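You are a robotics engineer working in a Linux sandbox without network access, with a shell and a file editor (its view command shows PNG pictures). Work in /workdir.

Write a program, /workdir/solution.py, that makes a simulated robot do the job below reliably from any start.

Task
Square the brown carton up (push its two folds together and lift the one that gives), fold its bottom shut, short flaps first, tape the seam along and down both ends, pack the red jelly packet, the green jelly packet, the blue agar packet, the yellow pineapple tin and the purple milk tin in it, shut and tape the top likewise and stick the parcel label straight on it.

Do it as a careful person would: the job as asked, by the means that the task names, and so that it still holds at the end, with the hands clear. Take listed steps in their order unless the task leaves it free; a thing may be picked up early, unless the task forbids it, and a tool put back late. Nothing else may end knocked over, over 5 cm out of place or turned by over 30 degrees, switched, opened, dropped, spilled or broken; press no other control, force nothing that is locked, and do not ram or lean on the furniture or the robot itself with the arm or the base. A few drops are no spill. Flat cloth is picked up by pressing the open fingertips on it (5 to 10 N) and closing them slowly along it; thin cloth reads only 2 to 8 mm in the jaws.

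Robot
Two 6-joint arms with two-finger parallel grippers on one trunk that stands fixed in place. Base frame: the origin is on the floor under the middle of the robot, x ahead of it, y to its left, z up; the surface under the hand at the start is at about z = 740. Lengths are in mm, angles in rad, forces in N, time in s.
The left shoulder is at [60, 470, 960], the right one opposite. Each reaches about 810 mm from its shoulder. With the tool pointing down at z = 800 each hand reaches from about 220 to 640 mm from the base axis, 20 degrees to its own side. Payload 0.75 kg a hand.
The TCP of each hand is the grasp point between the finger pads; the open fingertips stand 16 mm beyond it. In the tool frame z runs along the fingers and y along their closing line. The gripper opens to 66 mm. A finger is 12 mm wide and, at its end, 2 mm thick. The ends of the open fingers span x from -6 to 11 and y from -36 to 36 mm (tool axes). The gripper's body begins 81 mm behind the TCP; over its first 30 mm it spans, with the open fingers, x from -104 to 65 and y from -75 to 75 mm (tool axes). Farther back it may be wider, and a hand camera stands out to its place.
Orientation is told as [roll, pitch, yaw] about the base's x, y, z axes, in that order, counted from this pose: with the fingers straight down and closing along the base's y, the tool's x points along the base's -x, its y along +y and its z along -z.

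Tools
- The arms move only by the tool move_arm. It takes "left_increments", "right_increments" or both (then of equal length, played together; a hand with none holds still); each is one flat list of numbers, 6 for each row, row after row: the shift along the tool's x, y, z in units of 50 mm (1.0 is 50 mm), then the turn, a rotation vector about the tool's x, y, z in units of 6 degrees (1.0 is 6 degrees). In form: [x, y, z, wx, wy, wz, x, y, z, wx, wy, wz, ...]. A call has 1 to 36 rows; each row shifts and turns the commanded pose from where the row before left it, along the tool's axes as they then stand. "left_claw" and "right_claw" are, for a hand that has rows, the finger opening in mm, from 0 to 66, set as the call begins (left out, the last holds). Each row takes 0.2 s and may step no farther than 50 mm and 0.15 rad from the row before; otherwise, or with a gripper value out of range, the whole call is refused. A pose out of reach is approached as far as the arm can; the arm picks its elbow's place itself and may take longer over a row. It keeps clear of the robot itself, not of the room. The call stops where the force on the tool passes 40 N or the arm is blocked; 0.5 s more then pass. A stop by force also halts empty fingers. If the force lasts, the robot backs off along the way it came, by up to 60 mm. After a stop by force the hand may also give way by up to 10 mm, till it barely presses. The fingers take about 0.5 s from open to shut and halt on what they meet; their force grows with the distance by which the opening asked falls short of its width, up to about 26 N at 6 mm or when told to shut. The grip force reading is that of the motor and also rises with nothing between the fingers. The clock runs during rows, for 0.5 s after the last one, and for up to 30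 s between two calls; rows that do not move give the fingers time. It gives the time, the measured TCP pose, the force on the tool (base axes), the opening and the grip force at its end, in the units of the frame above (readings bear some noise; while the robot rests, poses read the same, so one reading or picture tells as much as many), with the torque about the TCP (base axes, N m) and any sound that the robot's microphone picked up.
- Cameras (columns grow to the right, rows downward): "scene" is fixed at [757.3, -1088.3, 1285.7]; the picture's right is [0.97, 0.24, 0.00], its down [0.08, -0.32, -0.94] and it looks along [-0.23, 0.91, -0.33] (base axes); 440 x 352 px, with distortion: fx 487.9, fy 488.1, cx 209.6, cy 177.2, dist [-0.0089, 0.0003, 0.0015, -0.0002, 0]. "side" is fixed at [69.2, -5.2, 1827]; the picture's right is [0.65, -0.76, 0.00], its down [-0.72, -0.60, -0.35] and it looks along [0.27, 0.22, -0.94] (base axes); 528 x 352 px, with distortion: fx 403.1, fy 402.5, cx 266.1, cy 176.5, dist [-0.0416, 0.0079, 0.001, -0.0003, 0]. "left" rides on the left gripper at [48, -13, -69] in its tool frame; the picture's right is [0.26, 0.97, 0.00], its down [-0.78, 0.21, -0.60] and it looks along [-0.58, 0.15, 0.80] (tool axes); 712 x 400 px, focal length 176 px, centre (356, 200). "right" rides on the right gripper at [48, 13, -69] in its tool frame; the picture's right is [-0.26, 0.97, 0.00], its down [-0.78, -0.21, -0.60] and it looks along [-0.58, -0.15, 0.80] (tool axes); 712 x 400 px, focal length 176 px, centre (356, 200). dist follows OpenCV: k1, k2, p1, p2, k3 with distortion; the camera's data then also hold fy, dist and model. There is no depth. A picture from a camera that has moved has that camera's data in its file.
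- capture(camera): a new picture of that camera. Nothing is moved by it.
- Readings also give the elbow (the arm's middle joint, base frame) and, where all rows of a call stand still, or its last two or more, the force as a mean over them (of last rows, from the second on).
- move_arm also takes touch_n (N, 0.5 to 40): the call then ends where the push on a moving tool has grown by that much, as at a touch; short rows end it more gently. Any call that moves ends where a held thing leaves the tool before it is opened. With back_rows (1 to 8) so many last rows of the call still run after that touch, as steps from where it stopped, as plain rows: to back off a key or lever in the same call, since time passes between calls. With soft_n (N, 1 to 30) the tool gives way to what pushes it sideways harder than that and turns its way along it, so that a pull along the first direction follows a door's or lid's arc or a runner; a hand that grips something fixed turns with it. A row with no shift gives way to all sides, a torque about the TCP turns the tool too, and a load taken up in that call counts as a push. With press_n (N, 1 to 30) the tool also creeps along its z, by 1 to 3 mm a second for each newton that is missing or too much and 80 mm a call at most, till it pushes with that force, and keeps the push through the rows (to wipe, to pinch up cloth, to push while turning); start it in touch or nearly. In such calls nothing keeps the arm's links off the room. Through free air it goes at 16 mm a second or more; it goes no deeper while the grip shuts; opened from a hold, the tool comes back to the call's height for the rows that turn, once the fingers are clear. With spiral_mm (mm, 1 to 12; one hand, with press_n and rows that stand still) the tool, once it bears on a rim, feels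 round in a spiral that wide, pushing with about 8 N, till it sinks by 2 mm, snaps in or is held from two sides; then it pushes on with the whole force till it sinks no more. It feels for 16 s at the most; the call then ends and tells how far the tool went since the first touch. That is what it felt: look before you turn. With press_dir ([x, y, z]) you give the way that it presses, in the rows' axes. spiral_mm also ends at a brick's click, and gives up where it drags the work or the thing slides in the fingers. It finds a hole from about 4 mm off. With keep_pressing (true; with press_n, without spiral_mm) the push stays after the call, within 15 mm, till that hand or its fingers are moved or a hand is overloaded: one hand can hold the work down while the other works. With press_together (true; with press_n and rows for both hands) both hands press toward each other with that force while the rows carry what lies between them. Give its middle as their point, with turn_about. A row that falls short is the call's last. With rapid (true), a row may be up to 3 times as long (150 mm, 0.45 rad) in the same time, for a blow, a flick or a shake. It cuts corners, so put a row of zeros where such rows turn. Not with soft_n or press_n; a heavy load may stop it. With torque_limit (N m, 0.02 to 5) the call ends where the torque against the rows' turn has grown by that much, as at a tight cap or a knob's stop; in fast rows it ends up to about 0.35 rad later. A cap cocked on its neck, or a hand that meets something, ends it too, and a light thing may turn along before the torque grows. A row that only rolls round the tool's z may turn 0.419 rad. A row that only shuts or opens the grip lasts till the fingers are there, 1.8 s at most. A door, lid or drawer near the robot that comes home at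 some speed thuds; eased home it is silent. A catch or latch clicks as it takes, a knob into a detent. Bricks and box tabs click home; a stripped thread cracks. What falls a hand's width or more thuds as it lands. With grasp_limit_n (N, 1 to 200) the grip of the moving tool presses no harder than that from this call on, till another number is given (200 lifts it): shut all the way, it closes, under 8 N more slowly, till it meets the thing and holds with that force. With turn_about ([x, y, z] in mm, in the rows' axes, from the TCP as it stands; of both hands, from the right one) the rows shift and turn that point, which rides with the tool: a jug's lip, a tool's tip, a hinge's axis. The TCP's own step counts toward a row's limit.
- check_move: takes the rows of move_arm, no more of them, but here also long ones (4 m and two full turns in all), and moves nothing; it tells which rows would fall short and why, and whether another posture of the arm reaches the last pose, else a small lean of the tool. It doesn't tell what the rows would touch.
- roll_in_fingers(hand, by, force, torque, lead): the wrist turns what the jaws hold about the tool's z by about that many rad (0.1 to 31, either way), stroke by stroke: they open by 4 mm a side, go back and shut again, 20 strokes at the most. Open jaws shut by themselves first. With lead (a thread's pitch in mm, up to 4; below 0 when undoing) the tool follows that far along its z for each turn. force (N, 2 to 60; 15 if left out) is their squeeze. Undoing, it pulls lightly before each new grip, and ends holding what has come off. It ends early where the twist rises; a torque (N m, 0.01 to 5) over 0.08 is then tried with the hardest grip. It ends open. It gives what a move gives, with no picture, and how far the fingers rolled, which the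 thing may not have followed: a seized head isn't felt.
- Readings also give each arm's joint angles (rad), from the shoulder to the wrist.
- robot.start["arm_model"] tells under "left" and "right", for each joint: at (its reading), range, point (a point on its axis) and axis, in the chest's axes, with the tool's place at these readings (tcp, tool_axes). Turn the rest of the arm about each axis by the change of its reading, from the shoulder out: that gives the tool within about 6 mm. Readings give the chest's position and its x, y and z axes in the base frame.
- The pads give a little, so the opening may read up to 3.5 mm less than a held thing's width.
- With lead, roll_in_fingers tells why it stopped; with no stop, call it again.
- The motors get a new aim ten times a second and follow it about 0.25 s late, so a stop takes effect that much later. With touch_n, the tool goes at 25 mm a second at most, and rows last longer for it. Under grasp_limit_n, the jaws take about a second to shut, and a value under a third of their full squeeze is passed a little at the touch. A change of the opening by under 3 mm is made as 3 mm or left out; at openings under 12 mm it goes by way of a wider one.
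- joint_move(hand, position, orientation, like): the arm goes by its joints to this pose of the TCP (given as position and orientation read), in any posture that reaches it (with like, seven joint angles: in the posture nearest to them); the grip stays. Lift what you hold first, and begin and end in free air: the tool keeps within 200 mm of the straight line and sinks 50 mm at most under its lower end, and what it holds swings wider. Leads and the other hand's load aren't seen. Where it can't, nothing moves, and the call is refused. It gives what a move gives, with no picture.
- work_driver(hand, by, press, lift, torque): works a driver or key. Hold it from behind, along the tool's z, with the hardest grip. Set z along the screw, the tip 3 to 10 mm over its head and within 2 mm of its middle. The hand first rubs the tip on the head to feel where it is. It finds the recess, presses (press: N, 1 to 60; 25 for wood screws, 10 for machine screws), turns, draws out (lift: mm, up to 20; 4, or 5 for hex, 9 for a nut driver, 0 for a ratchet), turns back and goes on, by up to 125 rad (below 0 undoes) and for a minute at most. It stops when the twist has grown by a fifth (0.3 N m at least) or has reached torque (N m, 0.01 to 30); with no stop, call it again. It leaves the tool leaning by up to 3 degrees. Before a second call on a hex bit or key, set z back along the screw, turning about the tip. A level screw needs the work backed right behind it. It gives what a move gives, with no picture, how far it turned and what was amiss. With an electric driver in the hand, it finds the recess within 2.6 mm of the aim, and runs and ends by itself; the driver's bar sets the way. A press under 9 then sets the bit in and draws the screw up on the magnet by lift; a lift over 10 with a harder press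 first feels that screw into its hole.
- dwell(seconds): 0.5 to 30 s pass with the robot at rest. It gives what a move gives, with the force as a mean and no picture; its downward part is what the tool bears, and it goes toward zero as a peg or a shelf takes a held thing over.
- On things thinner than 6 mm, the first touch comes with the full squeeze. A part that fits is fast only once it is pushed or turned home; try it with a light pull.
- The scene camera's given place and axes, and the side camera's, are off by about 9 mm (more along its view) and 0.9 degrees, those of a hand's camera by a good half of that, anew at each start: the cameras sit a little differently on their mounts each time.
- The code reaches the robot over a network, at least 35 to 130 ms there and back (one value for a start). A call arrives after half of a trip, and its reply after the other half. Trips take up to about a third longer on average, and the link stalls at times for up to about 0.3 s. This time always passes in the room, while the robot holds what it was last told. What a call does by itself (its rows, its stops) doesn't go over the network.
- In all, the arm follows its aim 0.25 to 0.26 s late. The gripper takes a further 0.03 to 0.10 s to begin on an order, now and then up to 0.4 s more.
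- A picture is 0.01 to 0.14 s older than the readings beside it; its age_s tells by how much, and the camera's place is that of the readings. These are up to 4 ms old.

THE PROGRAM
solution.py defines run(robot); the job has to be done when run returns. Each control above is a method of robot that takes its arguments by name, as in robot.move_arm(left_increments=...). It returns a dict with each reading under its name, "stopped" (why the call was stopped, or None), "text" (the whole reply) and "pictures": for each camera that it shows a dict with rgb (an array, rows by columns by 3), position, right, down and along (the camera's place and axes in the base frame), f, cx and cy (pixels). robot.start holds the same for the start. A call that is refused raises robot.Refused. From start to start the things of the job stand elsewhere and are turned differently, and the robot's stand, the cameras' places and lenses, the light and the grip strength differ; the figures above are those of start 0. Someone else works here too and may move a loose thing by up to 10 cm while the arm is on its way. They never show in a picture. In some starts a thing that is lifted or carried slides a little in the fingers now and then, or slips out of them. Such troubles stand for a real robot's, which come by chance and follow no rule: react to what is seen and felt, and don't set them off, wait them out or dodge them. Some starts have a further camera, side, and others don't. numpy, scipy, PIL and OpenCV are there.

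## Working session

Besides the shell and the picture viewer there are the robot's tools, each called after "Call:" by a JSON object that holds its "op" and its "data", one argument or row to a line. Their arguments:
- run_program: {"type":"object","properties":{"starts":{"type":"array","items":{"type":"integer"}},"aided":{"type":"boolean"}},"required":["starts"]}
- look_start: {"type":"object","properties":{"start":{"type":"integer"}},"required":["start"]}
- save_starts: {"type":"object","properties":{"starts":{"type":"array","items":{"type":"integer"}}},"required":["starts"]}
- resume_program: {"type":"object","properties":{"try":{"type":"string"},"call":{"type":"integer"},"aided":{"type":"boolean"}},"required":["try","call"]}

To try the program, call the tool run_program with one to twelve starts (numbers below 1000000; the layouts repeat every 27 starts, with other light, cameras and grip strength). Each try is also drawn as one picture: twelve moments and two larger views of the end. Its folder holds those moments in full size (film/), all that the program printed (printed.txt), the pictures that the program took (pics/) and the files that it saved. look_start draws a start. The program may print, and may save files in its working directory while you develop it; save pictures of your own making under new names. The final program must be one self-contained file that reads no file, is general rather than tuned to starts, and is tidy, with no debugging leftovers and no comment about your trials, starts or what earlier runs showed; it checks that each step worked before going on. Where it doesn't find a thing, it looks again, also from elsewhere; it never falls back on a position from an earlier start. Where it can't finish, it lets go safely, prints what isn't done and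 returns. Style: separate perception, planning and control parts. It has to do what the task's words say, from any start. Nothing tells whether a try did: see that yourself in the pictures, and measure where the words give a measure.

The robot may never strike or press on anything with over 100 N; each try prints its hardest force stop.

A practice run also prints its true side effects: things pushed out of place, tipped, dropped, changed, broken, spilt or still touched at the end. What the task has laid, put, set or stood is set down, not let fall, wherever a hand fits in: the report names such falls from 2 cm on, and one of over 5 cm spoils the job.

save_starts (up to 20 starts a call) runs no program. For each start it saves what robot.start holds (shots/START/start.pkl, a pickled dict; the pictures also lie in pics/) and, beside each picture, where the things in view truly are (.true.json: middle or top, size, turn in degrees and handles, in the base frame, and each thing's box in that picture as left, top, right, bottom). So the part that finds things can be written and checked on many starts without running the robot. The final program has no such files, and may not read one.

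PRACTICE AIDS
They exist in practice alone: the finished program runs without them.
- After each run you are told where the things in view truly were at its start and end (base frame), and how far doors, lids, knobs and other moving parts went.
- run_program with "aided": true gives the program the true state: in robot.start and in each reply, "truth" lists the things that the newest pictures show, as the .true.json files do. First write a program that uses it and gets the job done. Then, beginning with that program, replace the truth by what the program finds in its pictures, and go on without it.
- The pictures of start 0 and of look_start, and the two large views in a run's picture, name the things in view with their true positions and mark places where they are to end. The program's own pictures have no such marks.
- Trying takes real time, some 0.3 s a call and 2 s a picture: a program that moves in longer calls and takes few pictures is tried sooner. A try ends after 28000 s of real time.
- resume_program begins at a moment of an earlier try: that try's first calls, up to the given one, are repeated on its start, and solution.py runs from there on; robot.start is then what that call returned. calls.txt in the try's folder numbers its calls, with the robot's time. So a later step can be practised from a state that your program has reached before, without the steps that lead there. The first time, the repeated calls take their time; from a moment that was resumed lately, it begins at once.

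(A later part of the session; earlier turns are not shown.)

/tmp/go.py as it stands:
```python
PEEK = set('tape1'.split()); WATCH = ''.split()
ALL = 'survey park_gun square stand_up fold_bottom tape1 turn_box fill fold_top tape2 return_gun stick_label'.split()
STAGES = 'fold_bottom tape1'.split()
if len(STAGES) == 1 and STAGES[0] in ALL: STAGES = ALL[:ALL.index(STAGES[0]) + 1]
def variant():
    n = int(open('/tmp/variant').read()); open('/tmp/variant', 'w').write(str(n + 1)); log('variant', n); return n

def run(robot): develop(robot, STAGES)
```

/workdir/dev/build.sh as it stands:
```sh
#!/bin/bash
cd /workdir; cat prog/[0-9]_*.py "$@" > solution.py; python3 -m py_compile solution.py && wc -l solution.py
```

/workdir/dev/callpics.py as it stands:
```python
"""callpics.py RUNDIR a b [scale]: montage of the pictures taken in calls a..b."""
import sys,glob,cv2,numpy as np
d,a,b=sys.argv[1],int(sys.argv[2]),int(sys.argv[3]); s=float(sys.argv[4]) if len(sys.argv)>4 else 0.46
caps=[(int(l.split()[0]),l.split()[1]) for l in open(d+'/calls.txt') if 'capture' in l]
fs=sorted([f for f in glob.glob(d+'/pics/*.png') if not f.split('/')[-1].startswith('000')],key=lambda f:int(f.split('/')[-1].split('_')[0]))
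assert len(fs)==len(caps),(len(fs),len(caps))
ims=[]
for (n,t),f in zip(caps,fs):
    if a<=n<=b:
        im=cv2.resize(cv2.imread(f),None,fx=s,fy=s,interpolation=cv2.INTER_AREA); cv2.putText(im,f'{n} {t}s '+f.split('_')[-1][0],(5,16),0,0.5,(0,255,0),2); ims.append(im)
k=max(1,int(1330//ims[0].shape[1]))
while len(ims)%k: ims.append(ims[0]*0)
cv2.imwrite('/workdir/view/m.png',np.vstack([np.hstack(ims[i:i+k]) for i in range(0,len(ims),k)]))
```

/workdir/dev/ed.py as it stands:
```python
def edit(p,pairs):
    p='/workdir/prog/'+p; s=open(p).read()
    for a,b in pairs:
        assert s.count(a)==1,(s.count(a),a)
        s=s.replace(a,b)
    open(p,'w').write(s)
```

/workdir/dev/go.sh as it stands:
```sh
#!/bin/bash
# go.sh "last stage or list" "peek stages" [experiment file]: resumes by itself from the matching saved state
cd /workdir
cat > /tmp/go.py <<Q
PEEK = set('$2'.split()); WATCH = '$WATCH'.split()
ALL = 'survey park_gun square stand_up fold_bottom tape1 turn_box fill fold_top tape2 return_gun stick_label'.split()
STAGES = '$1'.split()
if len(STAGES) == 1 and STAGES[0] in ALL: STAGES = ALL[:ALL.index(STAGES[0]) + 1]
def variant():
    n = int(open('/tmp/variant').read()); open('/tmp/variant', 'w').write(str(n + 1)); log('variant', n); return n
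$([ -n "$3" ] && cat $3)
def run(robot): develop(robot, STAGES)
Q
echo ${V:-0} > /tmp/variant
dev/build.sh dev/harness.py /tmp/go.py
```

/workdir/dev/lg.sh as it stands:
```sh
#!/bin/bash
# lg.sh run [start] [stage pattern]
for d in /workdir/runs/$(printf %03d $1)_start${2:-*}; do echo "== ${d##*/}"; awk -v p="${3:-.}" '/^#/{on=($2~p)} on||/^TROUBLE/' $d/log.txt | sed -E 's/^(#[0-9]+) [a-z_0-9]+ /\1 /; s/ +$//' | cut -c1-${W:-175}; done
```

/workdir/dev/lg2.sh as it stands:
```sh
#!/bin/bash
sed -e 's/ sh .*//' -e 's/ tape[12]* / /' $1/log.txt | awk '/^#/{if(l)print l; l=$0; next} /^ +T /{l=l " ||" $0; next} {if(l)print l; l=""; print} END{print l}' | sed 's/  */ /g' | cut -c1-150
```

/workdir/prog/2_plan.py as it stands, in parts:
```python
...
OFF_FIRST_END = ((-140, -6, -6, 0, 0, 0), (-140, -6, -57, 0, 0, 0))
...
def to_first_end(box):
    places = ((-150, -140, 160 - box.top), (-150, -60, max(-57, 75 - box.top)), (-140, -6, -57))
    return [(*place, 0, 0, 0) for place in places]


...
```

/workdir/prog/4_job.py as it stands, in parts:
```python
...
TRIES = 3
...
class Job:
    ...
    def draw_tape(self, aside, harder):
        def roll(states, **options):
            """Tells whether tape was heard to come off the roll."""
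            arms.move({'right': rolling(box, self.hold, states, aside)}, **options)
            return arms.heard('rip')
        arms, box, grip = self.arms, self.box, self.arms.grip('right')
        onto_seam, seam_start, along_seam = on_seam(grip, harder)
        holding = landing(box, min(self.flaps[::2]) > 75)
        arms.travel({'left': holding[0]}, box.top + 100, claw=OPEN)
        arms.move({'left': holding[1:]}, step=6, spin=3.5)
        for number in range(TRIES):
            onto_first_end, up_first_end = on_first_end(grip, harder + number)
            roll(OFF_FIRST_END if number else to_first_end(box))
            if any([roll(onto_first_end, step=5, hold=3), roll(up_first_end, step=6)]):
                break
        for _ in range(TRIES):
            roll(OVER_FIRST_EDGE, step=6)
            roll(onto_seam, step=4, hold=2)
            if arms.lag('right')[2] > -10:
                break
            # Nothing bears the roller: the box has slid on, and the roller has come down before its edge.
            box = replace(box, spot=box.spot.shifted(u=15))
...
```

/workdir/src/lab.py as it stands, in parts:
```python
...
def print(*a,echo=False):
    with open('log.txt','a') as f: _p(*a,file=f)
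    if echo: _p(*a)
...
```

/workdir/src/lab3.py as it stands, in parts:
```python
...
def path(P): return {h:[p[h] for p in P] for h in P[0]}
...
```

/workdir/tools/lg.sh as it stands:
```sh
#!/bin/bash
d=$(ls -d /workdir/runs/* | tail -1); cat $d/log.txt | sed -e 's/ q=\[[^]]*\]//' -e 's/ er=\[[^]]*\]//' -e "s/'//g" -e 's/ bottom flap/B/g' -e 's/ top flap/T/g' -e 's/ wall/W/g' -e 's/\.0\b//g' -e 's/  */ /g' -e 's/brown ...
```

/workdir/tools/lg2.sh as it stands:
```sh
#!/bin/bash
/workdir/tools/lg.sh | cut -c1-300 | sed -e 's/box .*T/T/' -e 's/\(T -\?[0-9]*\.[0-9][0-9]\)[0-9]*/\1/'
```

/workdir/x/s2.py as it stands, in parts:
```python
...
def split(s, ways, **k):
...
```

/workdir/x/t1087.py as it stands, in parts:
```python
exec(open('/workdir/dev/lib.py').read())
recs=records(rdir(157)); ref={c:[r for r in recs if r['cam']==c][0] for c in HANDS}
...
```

Call:
{"op": "resume_program", "data": {
  "try": "191_start1098",
  "call": 138,
  "aided": true
}}

```text
start 1098: the program ran to its end; ended at 493 s after 151 calls; force stops 0; side effects: none; picture: runs/194_start1098/film.png
truly, at the start (base frame, mm): brown carton middle [497.0, 183.0, 742.0], turned -111.0 degrees; red jelly packet middle [362.0, 437.0, 755.0], turned -110.0 degrees; brown carton inside top [460.0, 197.0, 818.0], turned -111.0 degrees; green jelly packet middle [448.0, 411.0, 755.0], turned -86.0 degrees; blue agar packet middle [477.0, 528.0, 752.0], turned -67.0 degrees; yellow pineapple tin middle [351.0, 531.0, 758.0], turned -106.0 degrees; purple milk tin middle [423.0, -285.0, 757.0], turned -108.0 degrees; parcel label middle [577.0, 463.0, 815.0], turned -76.0 degrees; brown carton right bottom flap middle [357.0, 44.0, 744.0], turned to -0.0 degrees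 (shut 90.0, open 0.0); brown carton back bottom flap middle [364.0, 74.0, 751.0], turned to 0.0 degrees (shut 90.0, open 0.0); brown carton back wall middle [442.0, 43.0, 751.0], turned to 178.0 degrees (shut 90.0, open 0.0); brown carton back top flap middle [521.0, 13.0, 751.0], turned to 0.0 degrees (shut 90.0, open 0.0); brown carton front bottom flap middle [419.0, 213.0, 742.0], turned to 0.0 degrees (shut 90.0, open 0.0); brown carton left bottom flap middle [433.0, 240.0, 748.0], turned to 0.0 degrees (shut 90.0, open 0.0); brown carton left wall middle [508.0, 211.0, 748.0], turned to 2.0 degrees (shut 90.0, open 0.0); red tape gun middle [510.0, -165.0, 769.0], turned 10.0 degrees
truly, at the end (base frame, mm): brown carton middle [346.0, -53.0, 861.0], turned -46.0 degrees; red jelly packet middle [362.0, 437.0, 755.0], turned -110.0 degrees; brown carton inside top [401.0, 0.0, 901.0], turned -46.0 degrees; green jelly packet middle [448.0, 411.0, 755.0], turned -86.0 degrees; blue agar packet middle [477.0, 528.0, 752.0], turned -67.0 degrees; yellow pineapple tin middle [351.0, 531.0, 758.0], turned -106.0 degrees; purple milk tin middle [410.0, -280.0, 757.0], turned -127.0 degrees; parcel label middle [577.0, 463.0, 815.0], turned -76.0 degrees; brown carton right bottom flap middle [452.0, -51.0, 901.0], turned to 93.9 degrees (shut 90.0, open 0.0); brown carton left bottom flap middle [355.0, 46.0, 902.0], turned to 92.6 degrees (shut 90.0, open 0.0); brown carton left wall middle [330.0, 75.0, 861.0], turned to 87.5 degrees (shut 90.0, open 0.0); brown carton right wall middle [477.0, -80.0, 861.0], turned to 87.5 degrees (shut 90.0, open 0.0); brown carton front bottom flap middle [373.0, -27.0, 907.0], turned to 90.4 degrees (shut 90.0, open 0.0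); brown carton back bottom flap middle [434.0, 22.0, 907.0], turned to 90.4 degrees (shut 90.0, open 0.0); brown carton left top flap middle [330.0, 75.0, 782.0], turned to 0.0 degrees (shut 90.0, open 0.0); brown carton right top flap middle [477.0, -80.0, 782.0], turned to -0.1 degrees (shut 90.0, open 0.0)
truly, parts that move: brown carton right bottom flap turns from 90 (shut) to 0 (open) degrees: -0 at the start, -1.1 to 172 on the way, 93.9 at the end; brown carton back bottom flap turns from 90 (shut) to 0 (open) degrees: 0 at the start, -0.8 to 90.4 on the way, 90.4 at the end; brown carton back wall turns from 90 (shut) to 0 (open) degrees: 178 at the start, 45 to 178 on the way, 92.5 at the end; brown carton back top flap turns from 90 (shut) to 0 (open) degrees: 0 at the start, -0.6 to 1.3 on the way, 0.5 at the end; brown carton front bottom flap turns from 90 (shut) to 0 (open) degrees: 0 at the start, -0.5 to 90.4 on the way, 90.4 at the end; brown carton left bottom flap turns from 90 (shut) to 0 (open) degrees: 0 at the start, -0.5 to 172 on the way, 92.6 at the end; brown carton left wall turns from 90 (shut) to 0 (open) degrees: 2 at the start, 2 to 135 on the way, 87.5 at the end; brown carton left top flap turns from 90 (shut) to 0 (open) degrees: 0 at the start, 0 to 0 on the way, 0 at the end
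tape1 289;
```

```bash
cd /workdir && dev/build.sh > /dev/null; dev/lg2.sh runs/194_start1098 | awk '/fit gun \[[45][0-9] /{n=26} n>0{print; n--; next} /DONE|CHECK|LETGO|TROUBLE/'
```

```text
 LETGO Stopped('stopped in row 6 (right hand): the held thing left the tool; the commanded pose is now the 
 fit gun [53 49 41] m0.84 n92 s0.8
#233 l [367 116 1073] e[1 0 -2] F[7 -6 1] g66/0 || T [346.0, -54.0, 861.0] y-46 t90
 fit taped card [404 -4 -46 88 52 87 52 85] m0.94 n222 s0.8
#236 l [420 -19 1006] e[-1 0 -1] F[-8 10 -4] g66/0 || T [346.0, -54.0, 861.0] y-46 t90
#238 l [428 -13 924] e[-1 0 2] F[-7 5 19] g66/0 || T [347.0, -53.0, 861.0] y-46 t90
#240 r [282 116 1060] e[1 -2 1] F[-3 -12 -6] g22/32 || T [347.0, -53.0, 861.0] y-46 t90
#242 r [301 101 1057] e[18 -8 0] F[-7 -6 -6] g24/33 || T [347.0, -53.0, 861.0] y-46 t90
#244 r [307 94 1106] e[16 -7 -4] F[-3 8 -10] g24/33 rip, rip || T [347.0, -53.0, 861.0] y-46 t90
#246 r [343 65 1142] e[3 1 -5] F[5 16 1] g22/32 || T [347.0, -53.0, 861.0] y-46 t90
#248 r [341 61 1134] e[1 -4 3] F[0 -1 8] g22/33 rip || T [347.0, -54.0, 861.0] y-46 t90
#250 r [355 46 1134] e[1 -4 3] F[1 8 13] g22/32 rip || T [347.0, -54.0, 861.0] y-46 t90
#252 l [479 93 1008] e[1 1 0] F[12 -6 -2] g66/0 || T [347.0, -54.0, 861.0] y-46 t90
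#255 r [565 -167 1082] e[6 -8 -9] F[-10 -1 0] g23/33 rip || T [347.0, -54.0, 861.0] y-46 t90
#257 l [376 32 936] e[0 0 1] F[0 -1 3] g66/0 || T [347.0, -54.0, 861.0] y-46 t90
#259 l [375 32 925] e[-1 0 2] F[3 0 28] g66/0 || T [346.0, -54.0, 861.0] y-46 t90
#262 r [614 -214 955] e[-2 3 -3] F[3 -7 2] g22/33 || T [346.0, -54.0, 861.0] y-46 t90
#264 r [553 -152 1043] e[1 0 0] F[11 -1 -4] g22/33 || T [346.0, -54.0, 861.0] y-46 t90
#266 r [495 -237 1151] e[2 1 -4] F[11 3 -2] g22/33 snap || T [346.0, -54.0, 861.0] y-46 t90
#268 l [376 32 980] e[0 0 0] F[0 -2 -5] g66/0 || T [346.0, -53.0, 861.0] y-46 t90
#270 r [464 -429 1013] e[2 1 -2] F[6 1 -2] g22/33 || T [346.0, -53.0, 861.0] y-46 t90
#272 r [414 -428 1007] e[2 2 -1] F[-7 -2 -8] g22/32 || T [346.0, -53.0, 861.0] y-46 t90
#274 r [414 -431 957] e[2 -1 -1] F[0 0 0] g22/32 || T [346.0, -53.0, 861.0] y-46 t90
#276 r [546 -429 774] e[1 1 1] F[-10 -1 5] g22/14 || T [346.0, -53.0, 861.0] y-46 t90
#278 r [546 -428 770] e[1 2 -3] F[-8 0 1] g55/0 || T [346.0, -53.0, 861.0] y-46 t90
#280 r [546 -430 830] e[1 0 -3] F[-1 0 -5] g55/0 || T [346.0, -53.0, 861.0] y-46 t90
#282 l [367 113 1028] e[1 0 0] F[2 -2 -4] g66/0 | r [365 -121 1024] e[-1 0 -3] F[7 6 2] g66/0 || T [346.0, -53.0, 861.0] y-46 t90
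DONE 289 [346.0, -53.0, 861.0] y-46 t90
```

```bash
cd /workdir && echo 'PASSES = PASSES[1:]' > x/e_p1.py && dev/go.sh "fold_bottom tape1" "tape1" x/e_p1.py
```

```text
2774 solution.py
```

Call:
{"op": "resume_program", "data": {
  "try": "191_start1098",
  "call": 138,
  "aided": true
}}

```text
start 1098: the program ran to its end; ended at 411 s after 77 calls; force stops 0; side effects: none; picture: runs/195_start1098/film.png
truly, at the start (base frame, mm): brown carton middle [497.0, 183.0, 742.0], turned -111.0 degrees; red jelly packet middle [362.0, 437.0, 755.0], turned -110.0 degrees; brown carton inside top [460.0, 197.0, 818.0], turned -111.0 degrees; green jelly packet middle [448.0, 411.0, 755.0], turned -86.0 degrees; blue agar packet middle [477.0, 528.0, 752.0], turned -67.0 degrees; yellow pineapple tin middle [351.0, 531.0, 758.0], turned -106.0 degrees; purple milk tin middle [423.0, -285.0, 757.0], turned -108.0 degrees; parcel label middle [577.0, 463.0, 815.0], turned -76.0 degrees; brown carton right bottom flap middle [357.0, 44.0, 744.0], turned to -0.0 degrees (shut 90.0, open 0.0); brown carton back bottom flap middle [364.0, 74.0, 751.0], turned to 0.0 degrees (shut 90.0, open 0.0); brown carton back wall middle [442.0, 43.0, 751.0], turned to 178.0 degrees (shut 90.0, open 0.0); brown carton back top flap middle [521.0, 13.0, 751.0], turned to 0.0 degrees (shut 90.0, open 0.0); brown carton front bottom flap middle [419.0, 213.0, 742.0], turned to 0.0 degrees (shut 90.0, open 0.0); brown carton left bottom flap middle [433.0, 240.0, 748.0], turned to 0.0 degrees (shut 90.0, open 0.0); brown carton left wall middle [508.0, 211.0, 748.0], turned to 2.0 degrees (shut 90.0, open 0.0); red tape gun middle [510.0, -165.0, 769.0],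 turned 10.0 degrees
truly, at the end (base frame, mm): brown carton middle [346.0, -54.0, 861.0], turned -46.0 degrees; red jelly packet middle [362.0, 437.0, 755.0], turned -110.0 degrees; brown carton inside top [401.0, -1.0, 901.0], turned -46.0 degrees; green jelly packet middle [448.0, 411.0, 755.0], turned -86.0 degrees; blue agar packet middle [477.0, 528.0, 752.0], turned -67.0 degrees; yellow pineapple tin middle [351.0, 531.0, 758.0], turned -106.0 degrees; parcel label middle [577.0, 463.0, 815.0], turned -76.0 degrees; brown carton right bottom flap middle [452.0, -52.0, 901.0], turned to 93.9 degrees (shut 90.0, open 0.0); brown carton left bottom flap middle [354.0, 45.0, 901.0], turned to 93.2 degrees (shut 90.0, open 0.0); brown carton left wall middle [329.0, 74.0, 861.0], turned to 87.5 degrees (shut 90.0, open 0.0); brown carton right wall middle [477.0, -80.0, 861.0], turned to 87.5 degrees (shut 90.0, open 0.0); brown carton front bottom flap middle [373.0, -28.0, 907.0], turned to 90.4 degrees (shut 90.0, open 0.0); brown carton back bottom flap middle [433.0, 21.0, 907.0], turned to 90.4 degrees (shut 90.0, open 0.0); brown carton left top flap middle [329.0, 74.0, 782.0], turned to 0.0 degrees (shut 90.0, open 0.0); brown carton back wall middle [461.0, 48.0, 861.0], turned to 92.5 degrees (shut 90.0, open 0.0); brown carton right top flap middle [477.0, -80.0, 782.0], turned to -0.1 degrees (shut 90.0, open 0.0)
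truly, parts that move: brown carton right bottom flap turns from 90 (shut) to 0 (open) degrees: -0 at the start, -0 to 94 on the way, 93.9 at the end; brown carton back bottom flap turns from 90 (shut) to 0 (open) degrees: 0 at the start, 0 to 90.4 on the way, 90.4 at the end; brown carton back wall turns from 90 (shut) to 0 (open) degrees: 178 at the start, 92.3 to 178 on the way, 92.5 at the end; brown carton back top flap turns from 90 (shut) to 0 (open) degrees: 0 at the start, -0.3 to 0 on the way, -0.3 at the end; brown carton front bottom flap turns from 90 (shut) to 0 (open) degrees: 0 at the start, 0 to 90.4 on the way, 90.4 at the end; brown carton left bottom flap turns from 90 (shut) to 0 (open) degrees: 0 at the start, 0 to 93.2 on the way, 93.2 at the end; brown carton left wall turns from 90 (shut) to 0 (open) degrees: 2 at the start, 2 to 87.7 on the way, 87.5 at the end; brown carton right wall turns from 90 (shut) to 0 (open) degrees: 87.7 at the start, 87.4 to 87.7 on the way, 87.5 at the end
tape1 215;
```

```bash
cd /workdir && dev/build.sh > /dev/null; dev/lg2.sh runs/195_start1098 | awk '/fit gun \[[45][0-9] /{n=20} n>0{print; n--; next} /DONE|CHECK|LETGO|TROUBLE/'
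```

```text
 fit gun [51 48 40] m0.83 n88 s0.8
#159 l [365 114 1074] e[-1 -2 0] F[7 -6 1] g66/0 || T [346.0, -54.0, 861.0] y-46 t90
 fit card [404 -4 -46 88 52 86 52 84] m0.95 n225 s0.8
#162 l [421 -19 1007] e[-1 -1 0] F[-7 11 -3] g66/0 || T [346.0, -54.0, 861.0] y-46 t90
#164 l [429 -14 924] e[0 -1 1] F[-6 4 19] g66/0 || T [347.0, -53.0, 861.0] y-46 t90
#166 r [276 114 1057] e[-1 0 -1] F[-2 -13 -6] g22/32 || T [347.0, -53.0, 861.0] y-46 t90
#168 r [296 99 1055] e[17 -6 -1] F[-7 -6 -8] g24/33 || T [347.0, -53.0, 861.0] y-46 t90
#170 r [302 91 1101] e[15 -6 -8] F[-4 9 -10] g24/33 rip || T [347.0, -54.0, 861.0] y-46 t90
#172 r [336 63 1140] e[0 2 -6] F[6 15 1] g22/33 || T [347.0, -54.0, 861.0] y-46 t90
#174 r [335 58 1133] e[-1 -3 4] F[3 7 16] g22/32 rip || T [347.0, -54.0, 861.0] y-46 t90
#176 r [349 43 1133] e[-1 -3 3] F[0 8 14] g22/33 rip || T [346.0, -54.0, 861.0] y-46 t90
#178 l [478 92 1009] e[0 -1 0] F[12 -5 0] g66/0 || T [346.0, -54.0, 861.0] y-46 t90
#181 r [558 -171 1082] e[3 -8 -7] F[-9 -2 1] g23/33 rip || T [346.0, -54.0, 861.0] y-46 t90
#183 l [376 32 938] e[0 0 3] F[0 0 3] g66/0 || T [346.0, -54.0, 861.0] y-46 t90
#185 l [374 32 925] e[-2 0 2] F[1 3 31] g66/0 || T [346.0, -55.0, 861.0] y-46 t90
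#188 r [608 -219 957] e[-4 2 -1] F[6 -6 1] g22/33 || T [345.0, -55.0, 861.0] y-46 t90
#190 r [546 -155 1043] e[-2 1 1] F[13 1 -3] g22/33 || T [345.0, -55.0, 861.0] y-46 t90
#192 r [489 -241 1152] e[0 1 -2] F[10 4 -1] g22/33 snap || T [345.0, -55.0, 861.0] y-46 t90
#194 l [376 30 981] e[-1 -2 1] F[1 -1 -6] g66/0 || T [346.0, -54.0, 861.0] y-46 t90
#196 r [462 -429 1018] e[-1 1 2] F[1 2 -1] g22/32 || T [346.0, -54.0, 861.0] y-46 t90
DONE 215 [346.0, -54.0, 861.0] y-46 t90
```

```bash
cd /workdir && cat > x/e_p1.py <<'E'
_ofe = on_first_end
def on_first_end(grip, harder): return _ofe(grip, harder if harder else -4)
E
dev/go.sh "fold_bottom tape1" "tape1" x/e_p1.py
```

```text
2775 solution.py
```

Call:
{"op": "resume_program", "data": {
  "try": "191_start1098",
  "call": 138,
  "aided": true
}}

```text
start 1098: the program ran to its end; ended at 412 s after 77 calls; force stops 0; side effects: none; picture: runs/196_start1098/film.png
truly, at the start (base frame, mm): brown carton middle [497.0, 183.0, 742.0], turned -111.0 degrees; red jelly packet middle [362.0, 437.0, 755.0], turned -110.0 degrees; brown carton inside top [460.0, 197.0, 818.0], turned -111.0 degrees; green jelly packet middle [448.0, 411.0, 755.0], turned -86.0 degrees; blue agar packet middle [477.0, 528.0, 752.0], turned -67.0 degrees; yellow pineapple tin middle [351.0, 531.0, 758.0], turned -106.0 degrees; purple milk tin middle [423.0, -285.0, 757.0], turned -108.0 degrees; parcel label middle [577.0, 463.0, 815.0], turned -76.0 degrees; brown carton right bottom flap middle [357.0, 44.0, 744.0], turned to -0.0 degrees (shut 90.0, open 0.0); brown carton back bottom flap middle [364.0, 74.0, 751.0], turned to 0.0 degrees (shut 90.0, open 0.0); brown carton back wall middle [442.0, 43.0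, 751.0], turned to 178.0 degrees (shut 90.0, open 0.0); brown carton back top flap middle [521.0, 13.0, 751.0], turned to 0.0 degrees (shut 90.0, open 0.0); brown carton front bottom flap middle [419.0, 213.0, 742.0], turned to 0.0 degrees (shut 90.0, open 0.0); brown carton left bottom flap middle [433.0, 240.0, 748.0], turned to 0.0 degrees (shut 90.0, open 0.0); brown carton left wall middle [508.0, 211.0, 748.0], turned to 2.0 degrees (shut 90.0, open 0.0); red tape gun middle [510.0, -165.0, 769.0], turned 10.0 degrees
truly, at the end (base frame, mm): brown carton middle [346.0, -54.0, 861.0], turned -46.0 degrees; red jelly packet middle [362.0, 437.0, 755.0], turned -110.0 degrees; brown carton inside top [401.0, -1.0, 901.0], turned -46.0 degrees; green jelly packet middle [448.0, 411.0, 755.0], turned -86.0 degrees; blue agar packet middle [477.0, 528.0, 752.0], turned -67.0 degrees; yellow pineapple tin middle [351.0, 531.0, 758.0], turned -106.0 degrees; parcel label middle [577.0, 463.0, 815.0], turned -76.0 degrees; brown carton left bottom flap middle [355.0, 46.0, 901.0], turned to 92.8 degrees (shut 90.0, open 0.0); brown carton right bottom flap middle [452.0, -52.0, 901.0], turned to 93.9 degrees (shut 90.0, open 0.0); brown carton left wall middle [329.0, 74.0, 861.0], turned to 87.5 degrees (shut 90.0, open 0.0); brown carton right wall middle [477.0, -80.0, 861.0], turned to 87.5 degrees (shut 90.0, open 0.0); brown carton front bottom flap middle [373.0, -27.0, 907.0], turned to 90.4 degrees (shut 90.0, open 0.0); brown carton back bottom flap middle [433.0, 21.0, 907.0], turned to 90.4 degrees (shut 90.0, open 0.0); brown carton left top flap middle [329.0, 74.0, 782.0], turned to 0.0 degrees (shut 90.0, open 0.0); brown carton back wall middle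 [461.0, 48.0, 861.0], turned to 92.5 degrees (shut 90.0, open 0.0); brown carton right top flap middle [477.0, -80.0, 782.0], turned to -0.1 degrees (shut 90.0, open 0.0)
truly, parts that move: brown carton right bottom flap turns from 90 (shut) to 0 (open) degrees: -0 at the start, -0 to 94 on the way, 93.9 at the end; brown carton back bottom flap turns from 90 (shut) to 0 (open) degrees: 0 at the start, 0 to 90.4 on the way, 90.4 at the end; brown carton back wall turns from 90 (shut) to 0 (open) degrees: 178 at the start, 92.3 to 178 on the way, 92.5 at the end; brown carton back top flap turns from 90 (shut) to 0 (open) degrees: 0 at the start, -0.1 to 0 on the way, -0.1 at the end; brown carton front bottom flap turns from 90 (shut) to 0 (open) degrees: 0 at the start, 0 to 90.4 on the way, 90.4 at the end; brown carton left bottom flap turns from 90 (shut) to 0 (open) degrees: 0 at the start, 0 to 92.8 on the way, 92.8 at the end; brown carton left wall turns from 90 (shut) to 0 (open) degrees: 2 at the start, 2 to 87.7 on the way, 87.5 at the end; brown carton right wall turns from 90 (shut) to 0 (open) degrees: 87.7 at the start, 87.4 to 87.7 on the way, 87.5 at the end
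tape1 215;
```

```bash
cd /workdir && dev/build.sh > /dev/null; dev/lg2.sh runs/196_start1098 | awk '/fit gun \[[45][0-9] /{n=17} n>0{print; n--; next} /DONE|CHECK|LETGO|TROUBLE/'; ls runs/196_start1098/pics | tail -8
```

```text
 fit gun [51 46 38] m0.84 n88 s0.8
#159 l [364 113 1074] e[-1 -2 0] F[8 -7 1] g66/0 || T [346.0, -54.0, 861.0] y-46 t90
 fit card [404 -4 -46 87 52 86 52 84] m0.94 n224 s0.7
#162 l [420 -20 1006] e[-1 -1 -1] F[-8 10 -2] g66/0 || T [346.0, -54.0, 861.0] y-46 t90
#164 l [429 -15 924] e[0 -1 2] F[-6 4 19] g66/0 || T [347.0, -53.0, 861.0] y-46 t90
#166 r [281 119 1055] e[-1 0 0] F[-2 -10 -5] g22/32 || T [347.0, -53.0, 861.0] y-46 t90
#168 r [294 108 1053] e[8 -3 0] F[-4 -7 -6] g22/33 || T [347.0, -53.0, 861.0] y-46 t90
#170 r [299 101 1100] e[6 -2 -6] F[-2 7 -9] g22/33 rip, rip || T [347.0, -53.0, 861.0] y-46 t90
#172 r [342 67 1138] e[1 1 -5] F[7 15 1] g22/33 || T [347.0, -53.0, 861.0] y-46 t90
#174 r [340 64 1128] e[-1 -2 2] F[0 2 10] g22/32 rip || T [347.0, -53.0, 861.0] y-46 t90
#176 r [355 49 1128] e[0 -3 2] F[2 8 14] g22/32 rip || T [347.0, -53.0, 861.0] y-46 t90
#178 l [479 91 1010] e[1 -2 1] F[11 -6 -1] g66/0 || T [347.0, -53.0, 861.0] y-46 t90
#181 r [562 -164 1081] e[3 -8 -7] F[-9 -2 -1] g23/33 rip || T [346.0, -54.0, 861.0] y-46 t90
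#183 l [376 31 937] e[-1 -1 2] F[1 -1 2] g66/0 || T [346.0, -54.0, 861.0] y-46 t90
#185 l [375 32 925] e[-1 0 3] F[-1 2 26] g66/0 || T [346.0, -54.0, 861.0] y-46 t90
#188 r [612 -212 956] e[-3 2 -1] F[6 -5 1] g22/33 || T [346.0, -54.0, 861.0] y-46 t90
#190 r [551 -147 1041] e[-2 2 2] F[15 1 -2] g22/33 || T [346.0, -54.0, 861.0] y-46 t90
DONE 215 [346.0, -54.0, 861.0] y-46 t90
243_right.json
243_right.png
245_scene.json
245_scene.png
246_left.json
246_left.png
247_right.json
247_right.png
```

```bash
cd /workdir && cat > /tmp/e.py <<'E'
import sys; sys.path.insert(0, '/workdir/dev')
from ed import edit
edit('4_job.py', [('''        for number in range(TRIES):
            onto_first_end, up_first_end = on_first_end(grip, harder + number)
            roll(OFF_FIRST_END if number else to_first_end(box))
''', '''        for extra in (0, -1.5, 1.5):
            onto_first_end, up_first_end = on_first_end(grip, harder + extra)
            roll(OFF_FIRST_END if extra else to_first_end(box))
''')])
E
python3 /tmp/e.py; cat > x/e_p1.py <<'E'
_ofe = on_first_end
def on_first_end(grip, harder): return _ofe(grip, harder if harder else -10)
E
dev/go.sh "fold_bottom tape1" "tape1" x/e_p1.py
```

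```text
2775 solution.py
```

Call:
{"op": "resume_program", "data": {
  "try": "191_start1098",
  "call": 138,
  "aided": true
}}

```text
start 1098: the program ran to its end; ended at 419 s after 83 calls; force stops 0; side effects: none; picture: runs/197_start1098/film.png
truly, at the start (base frame, mm): brown carton middle [497.0, 183.0, 742.0], turned -111.0 degrees; red jelly packet middle [362.0, 437.0, 755.0], turned -110.0 degrees; brown carton inside top [460.0, 197.0, 818.0], turned -111.0 degrees; green jelly packet middle [448.0, 411.0, 755.0], turned -86.0 degrees; blue agar packet middle [477.0, 528.0, 752.0], turned -67.0 degrees; yellow pineapple tin middle [351.0, 531.0, 758.0], turned -106.0 degrees; purple milk tin middle [423.0, -285.0, 757.0], turned -108.0 degrees; parcel label middle [577.0, 463.0, 815.0], turned -76.0 degrees; brown carton right bottom flap middle [357.0, 44.0, 744.0], turned to -0.0 degrees (shut 90.0, open 0.0); brown carton back bottom flap middle [364.0, 74.0, 751.0], turned to 0.0 degrees (shut 90.0, open 0.0); brown carton back wall middle [442.0, 43.0, 751.0], turned to 178.0 degrees (shut 90.0, open 0.0); brown carton back top flap middle [521.0, 13.0, 751.0], turned to 0.0 degrees (shut 90.0, open 0.0); brown carton front bottom flap middle [419.0, 213.0, 742.0], turned to 0.0 degrees (shut 90.0, open 0.0); brown carton left bottom flap middle [433.0, 240.0, 748.0], turned to 0.0 degrees (shut 90.0, open 0.0); brown carton left wall middle [508.0, 211.0, 748.0], turned to 2.0 degrees (shut 90.0, open 0.0); red tape gun middle [510.0, -165.0, 769.0], turned 10.0 degrees
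truly, at the end (base frame, mm): brown carton middle [346.0, -54.0, 861.0], turned -46.0 degrees; red jelly packet middle [362.0, 437.0, 755.0], turned -110.0 degrees; brown carton inside top [401.0, -1.0, 901.0], turned -46.0 degrees; green jelly packet middle [448.0, 411.0, 755.0], turned -86.0 degrees; blue agar packet middle [477.0, 528.0, 752.0], turned -67.0 degrees; yellow pineapple tin middle [351.0, 531.0, 758.0], turned -106.0 degrees; parcel label middle [577.0, 463.0, 815.0], turned -76.0 degrees; brown carton right bottom flap middle [452.0, -52.0, 901.0], turned to 93.9 degrees (shut 90.0, open 0.0); brown carton left bottom flap middle [355.0, 46.0, 902.0], turned to 92.6 degrees (shut 90.0, open 0.0); brown carton left wall middle [330.0, 75.0, 861.0], turned to 87.5 degrees (shut 90.0, open 0.0); brown carton right wall middle [477.0, -80.0, 861.0], turned to 87.5 degrees (shut 90.0, open 0.0); brown carton front bottom flap middle [373.0, -27.0, 907.0], turned to 90.4 degrees (shut 90.0, open 0.0); brown carton back bottom flap middle [434.0, 22.0, 907.0], turned to 90.4 degrees (shut 90.0, open 0.0); brown carton left top flap middle [330.0, 75.0, 782.0], turned to 0.0 degrees (shut 90.0, open 0.0); brown carton back wall middle [461.0, 48.0, 861.0], turned to 92.5 degrees (shut 90.0, open 0.0); brown carton right top flap middle [477.0, -80.0, 782.0], turned to -0.1 degrees (shut 90.0, open 0.0)
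truly, parts that move: brown carton right bottom flap turns from 90 (shut) to 0 (open) degrees: -0 at the start, -0 to 94 on the way, 93.9 at the end; brown carton back bottom flap turns from 90 (shut) to 0 (open) degrees: 0 at the start, 0 to 90.4 on the way, 90.4 at the end; brown carton back wall turns from 90 (shut) to 0 (open) degrees: 178 at the start, 92.3 to 178 on the way, 92.5 at the end; brown carton back top flap turns from 90 (shut) to 0 (open) degrees: 0 at the start, 0 to 0 on the way, -0 at the end; brown carton front bottom flap turns from 90 (shut) to 0 (open) degrees: 0 at the start, 0 to 90.4 on the way, 90.4 at the end; brown carton left bottom flap turns from 90 (shut) to 0 (open) degrees: 0 at the start, 0 to 92.6 on the way, 92.6 at the end; brown carton left wall turns from 90 (shut) to 0 (open) degrees: 2 at the start, 2 to 87.7 on the way, 87.5 at the end; brown carton right wall turns from 90 (shut) to 0 (open) degrees: 87.7 at the start, 87.4 to 87.7 on the way, 87.5 at the end
tape1 221;
```

```bash
cd /workdir && dev/build.sh > /dev/null; dev/lg2.sh runs/197_start1098 | awk '/fit gun \[[45][0-9] /{n=17} n>0{print; n--; next} /DONE|CHECK|LETGO|TROUBLE/'; python3 - <<'E'
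import glob, cv2, numpy as np
fs = sorted(glob.glob('/workdir/runs/197_start1098/pics/*_left.png'))[-2:] + sorted(glob.glob('/workdir/runs/197_start1098/pics/*_right.png'))[-2:]
im = [cv2.imread(f)[:260, 150:600] for f in fs]
cv2.imwrite('/workdir/view/m.png', np.vstack([np.hstack(im[:2]), np.hstack(im[2:])]))
E
```

```text
 fit gun [51 46 39] m0.84 n88 s0.9
#159 l [364 114 1074] e[-1 -2 0] F[7 -6 1] g66/0 || T [346.0, -54.0, 861.0] y-46 t90
 fit card [404 -4 -46 88 52 86 52 83] m0.94 n223 s0.7
#162 l [421 -20 1006] e[-1 -2 -1] F[-9 10 -3] g66/0 || T [346.0, -54.0, 861.0] y-46 t90
#164 l [429 -14 924] e[0 -1 2] F[-5 3 20] g66/0 || T [347.0, -53.0, 861.0] y-46 t90
#166 r [282 119 1056] e[-1 0 1] F[-3 -14 -7] g22/32 || T [347.0, -53.0, 861.0] y-46 t90
#168 r [282 113 1055] e[-4 3 1] F[-3 -12 -7] g22/32 || T [347.0, -53.0, 861.0] y-46 t90
#170 r [288 106 1101] e[-5 4 -5] F[0 4 -9] g22/33 || T [347.0, -53.0, 861.0] y-46 t90
#172 r [277 120 1062] e[-5 1 7] F[1 7 -1] g22/33 || T [347.0, -53.0, 861.0] y-46 t90
#174 r [300 104 1054] e[14 -6 0] F[-5 -8 -5] g23/33 || T [347.0, -53.0, 861.0] y-46 t90
#176 r [305 98 1101] e[12 -5 -6] F[-2 12 -6] g23/34 rip, rip || T [347.0, -53.0, 861.0] y-46 t90
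#178 r [342 68 1138] e[0 1 -5] F[7 16 0] g22/32 || T [347.0, -53.0, 861.0] y-46 t90
#180 r [341 64 1130] e[-1 -2 3] F[1 4 10] g22/32 rip || T [347.0, -53.0, 861.0] y-46 t90
#182 r [356 49 1130] e[0 -4 2] F[2 8 13] g22/32 rip || T [346.0, -54.0, 861.0] y-46 t90
#184 l [479 92 1009] e[1 -1 0] F[12 -7 -1] g66/0 || T [347.0, -54.0, 861.0] y-46 t90
#187 r [563 -164 1082] e[3 -8 -6] F[-5 -1 1] g23/33 rip || T [346.0, -54.0, 861.0] y-46 t90
#189 l [377 31 937] e[0 -1 2] F[1 0 3] g66/0 || T [346.0, -54.0, 861.0] y-46 t90
DONE 221 [346.0, -54.0, 861.0] y-46 t90
```

View /workdir/view/m.png

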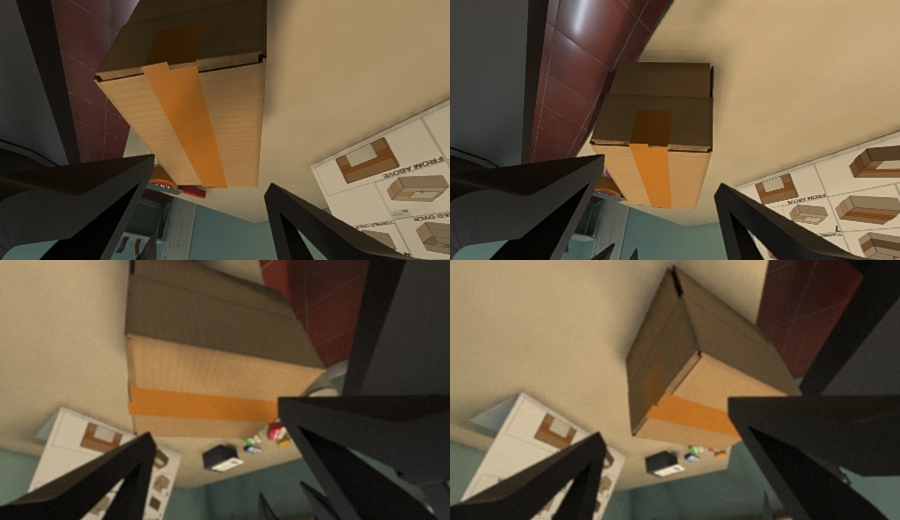

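```bash
cd /workdir && python3 dev/callpics.py runs/187_start1107 235 305; awk 'length>120' prog/*.py; python3 -m pyflakes solution.py 2>/dev/null | head
```

```text
(no output)
```

View /workdir/view/m.png

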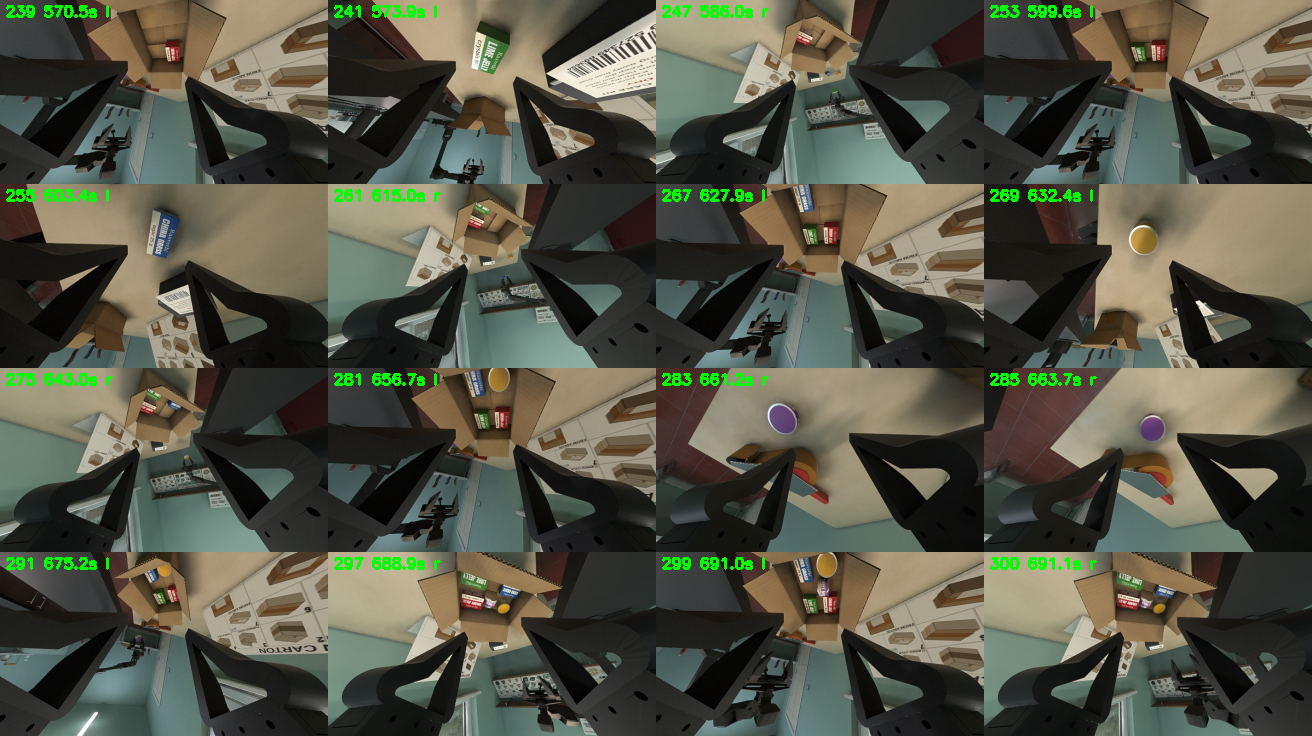

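```bash
cd /workdir && cat dev/callpics.py | head -30; dev/calls.sh runs/187_start1107 283,300; python3 - <<'E'
import glob, cv2, numpy as np
d='/workdir/runs/187_start1107'
calls=[l.split() for l in open(d+'/calls.txt')]
caps=[int(c[0]) for c in calls if 'capture' in ' '.join(c)]
fs=sorted(glob.glob(d+'/pics/*.png')); fs=[f for f in fs if not f.split('/')[-1].startswith('000')]
print(len(caps), len(fs))
m=dict(zip(caps,fs))
a=cv2.resize(cv2.imread(m[291])[90:240,260:460],None,fx=3,fy=3,interpolation=cv2.INTER_CUBIC)
b=cv2.resize(cv2.imread(m[299])[0:150,270:470],None,fx=3,fy=3,interpolation=cv2.INTER_CUBIC)
cv2.imwrite('/workdir/view/m.png',np.hstack([a,b]))
E
awk '/^def picking/,/^def bringing/' prog/2_plan.py
```

```text
"""callpics.py RUNDIR a b [scale]: montage of the pictures taken in calls a..b."""
import sys,glob,cv2,numpy as np
d,a,b=sys.argv[1],int(sys.argv[2]),int(sys.argv[3]); s=float(sys.argv[4]) if len(sys.argv)>4 else 0.46
caps=[(int(l.split()[0]),l.split()[1]) for l in open(d+'/calls.txt') if 'capture' in l]
fs=sorted([f for f in glob.glob(d+'/pics/*.png') if not f.split('/')[-1].startswith('000')],key=lambda f:int(f.split('/')[-1].split('_')[0]))
assert len(fs)==len(caps),(len(fs),len(caps))
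ims=[]
for (n,t),f in zip(caps,fs):
    if a<=n<=b:
        im=cv2.resize(cv2.imread(f),None,fx=s,fy=s,interpolation=cv2.INTER_AREA); cv2.putText(im,f'{n} {t}s '+f.split('_')[-1][0],(5,16),0,0.5,(0,255,0),2); ims.append(im)
k=max(1,int(1330//ims[0].shape[1]))
while len(ims)%k: ims.append(ims[0]*0)
cv2.imwrite('/workdir/view/m.png',np.vstack([np.hstack(ims[i:i+k]) for i in range(0,len(ims),k)]))
283 661.2 c;284 663.6 m;285 663.7 c;286 665.9 m;287 668.7 m;288 671.0 m;289 673.2 m;290 675.1 m;291 675.2 c;292 679.6 m;293 681.4 m;294 682.6 m;295 684.5 m;296 688.9 m;297 688.9 c;298 691.0 m;299 691.0 c;300 691.1 c;
90 90
def picking(good, spot, around):
    """The plainest grasp that leaves the hand room among the obstacles around."""
    hand = nearer_hand(spot)

    def merit(grasp):
        way, oddness = grasp
        points = swept([drawn_back(way, by) for by in (0, 28, 55)], opening_for(good))
        return min([7] + [obstacle.distance(points) for obstacle in around]) - oddness
    for way, _ in sorted(grasps(good, spot), key=merit, reverse=True):
        if passable(hand, [drawn_back(way, 85), way, *lifting(hand, good, way, way)]):
            return way
    raise Unreachable(f'the {good.name} lies out of reach')


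def from_under_flaps(box, good, spot, way):
    """The grasp, shifted away from the box as far as it takes to get the good out from under its flaps."""
    rim = np.array([spot.at(u * good.length / 2, v * good.width / 2, good.height)
                    for u, v in product((-1, 0, 1), repeat=2)])
    shifts = [by * unit(spot.at() - box.spot.at()) for by in range(0, 61, 5)]
    shift = next((s for s in shifts if all(room.distance(rim + s) > 0 for room in flap_room(box))), shifts[-1])
    return replace(way, p=way.p + shift)


def over_flaps(good):
    """A height at which a good clears the flaps even if it has swung to hang by its end."""
    return 170 + max(good.length, good.height)


def lifting(hand, good, way, free):
    """Straight off the table and over to the free place, then back along the fingers and up past the flaps."""
    return [raised(way, 30), raised(free, 40), *getting_clear(hand, raised(free, 40), over_flaps(good))]


def bringing(hand, good, start, end):
```

View /workdir/view/m.png

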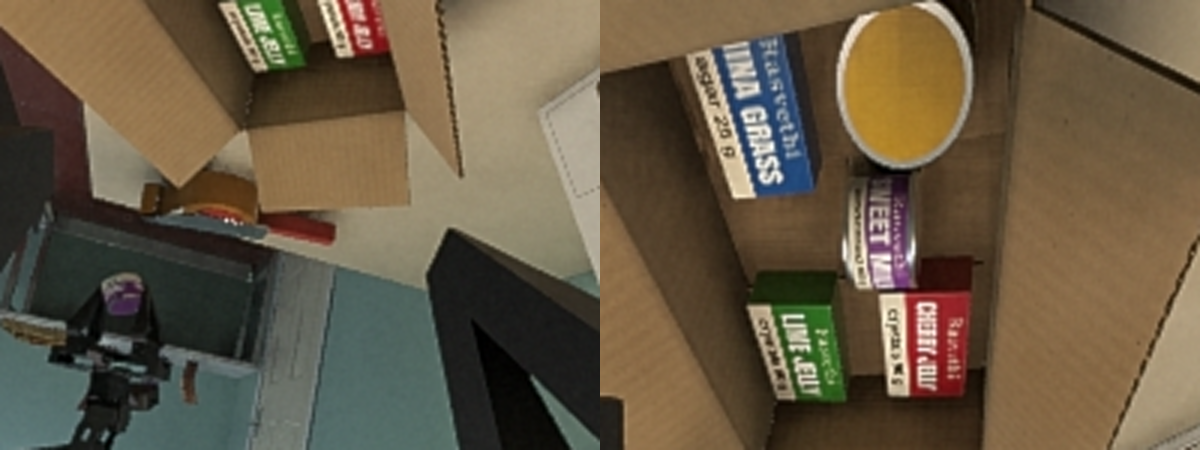

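```bash
cd /workdir && dev/build.sh && cp solution.py x/final_v10.py && rm -rf x/prog_v10 && cp -r prog x/prog_v10 && grep -c "open(\|pickle\|truth" solution.py; awk '/def draw_tape/,/# ---- Turning the box over and/' solution.py
```

```text
2659 solution.py
4
    def draw_tape(self, aside, harder):
        def roll(states, **options):
            """Tells whether tape was heard to come off the roll."""
            arms.move({'right': rolling(box, self.hold, states, aside)}, **options)
            return arms.heard('rip')
        arms, box, grip = self.arms, self.box, self.arms.grip('right')
        onto_seam, seam_start, along_seam = on_seam(grip, harder)
        holding = landing(box, min(self.flaps[::2]) > 75)
        arms.travel({'left': holding[0]}, box.top + 100, claw=OPEN)
        arms.move({'left': holding[1:]}, step=6, spin=3.5)
        for extra in (0, -1.5, 1.5):
            onto_first_end, up_first_end = on_first_end(grip, harder + extra)
            roll(OFF_FIRST_END if extra else to_first_end(box))
            if any([roll(onto_first_end, step=5, hold=3), roll(up_first_end, step=6)]):
                break
        for _ in range(TRIES):
            roll(OVER_FIRST_EDGE, step=6)
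            roll(onto_seam, step=4, hold=2)
            if arms.lag('right')[2] > -10:
                break
            # Nothing bears the roller: the box has slid on, and the roller has come down before its edge.
            box = replace(box, spot=box.spot.shifted(u=15))
        roll(seam_start, step=7)
        arms.move({'left': making_way(box)}, step=10)
        roll(along_seam, step=7)
        arms.move({'left': steadying(box)[:2]}, step=15)
        arms.move({'left': steadying(box)[2:]}, step=4)
        roll(DOWN_SECOND_END, step=5)
        roll(CUTTING, step=5, spin=3)
        roll(OFF_SECOND_END, step=15)
        arms.move({'left': steadying(box)[1::-1]}, step=12)

    def tape(self):
        def act(number):
            kind = 'taped card' if number else 'card'
            self.centre_box(self.flaps, 35, 8, kind)
            self.take_gun()
            self.see_box(self.flaps, kind=kind, hands=['left'])
            self.draw_tape(*next(passes))
            self.arms.move({'right': gun_upright(self.gun_place)}, step=20)
            self.put_gun_down()

        def done():
            if self.gun_astray:
                self.ready_gun()
            self.see_box(SHUT, AJAR, kind='taped card')
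            box, views = self.box, self.views

            def taped(more):
                views.extend(more)
                return seam_is_taped(views, box.spot, box.top) and ends_are_taped(views, box.spot, box.top)
            shut = np.mean(self.flaps[::2]) > 66
            return shut and self.search(taped, lambda n: end_glances(box, n), box.top + 45, 2)
        passes = cycle(PASSES)
        self.repeat('the tape does not hold', act, done, len(PASSES) + TRIES)

    # ---- Turning the box over and filling it -------------------------------------------
```

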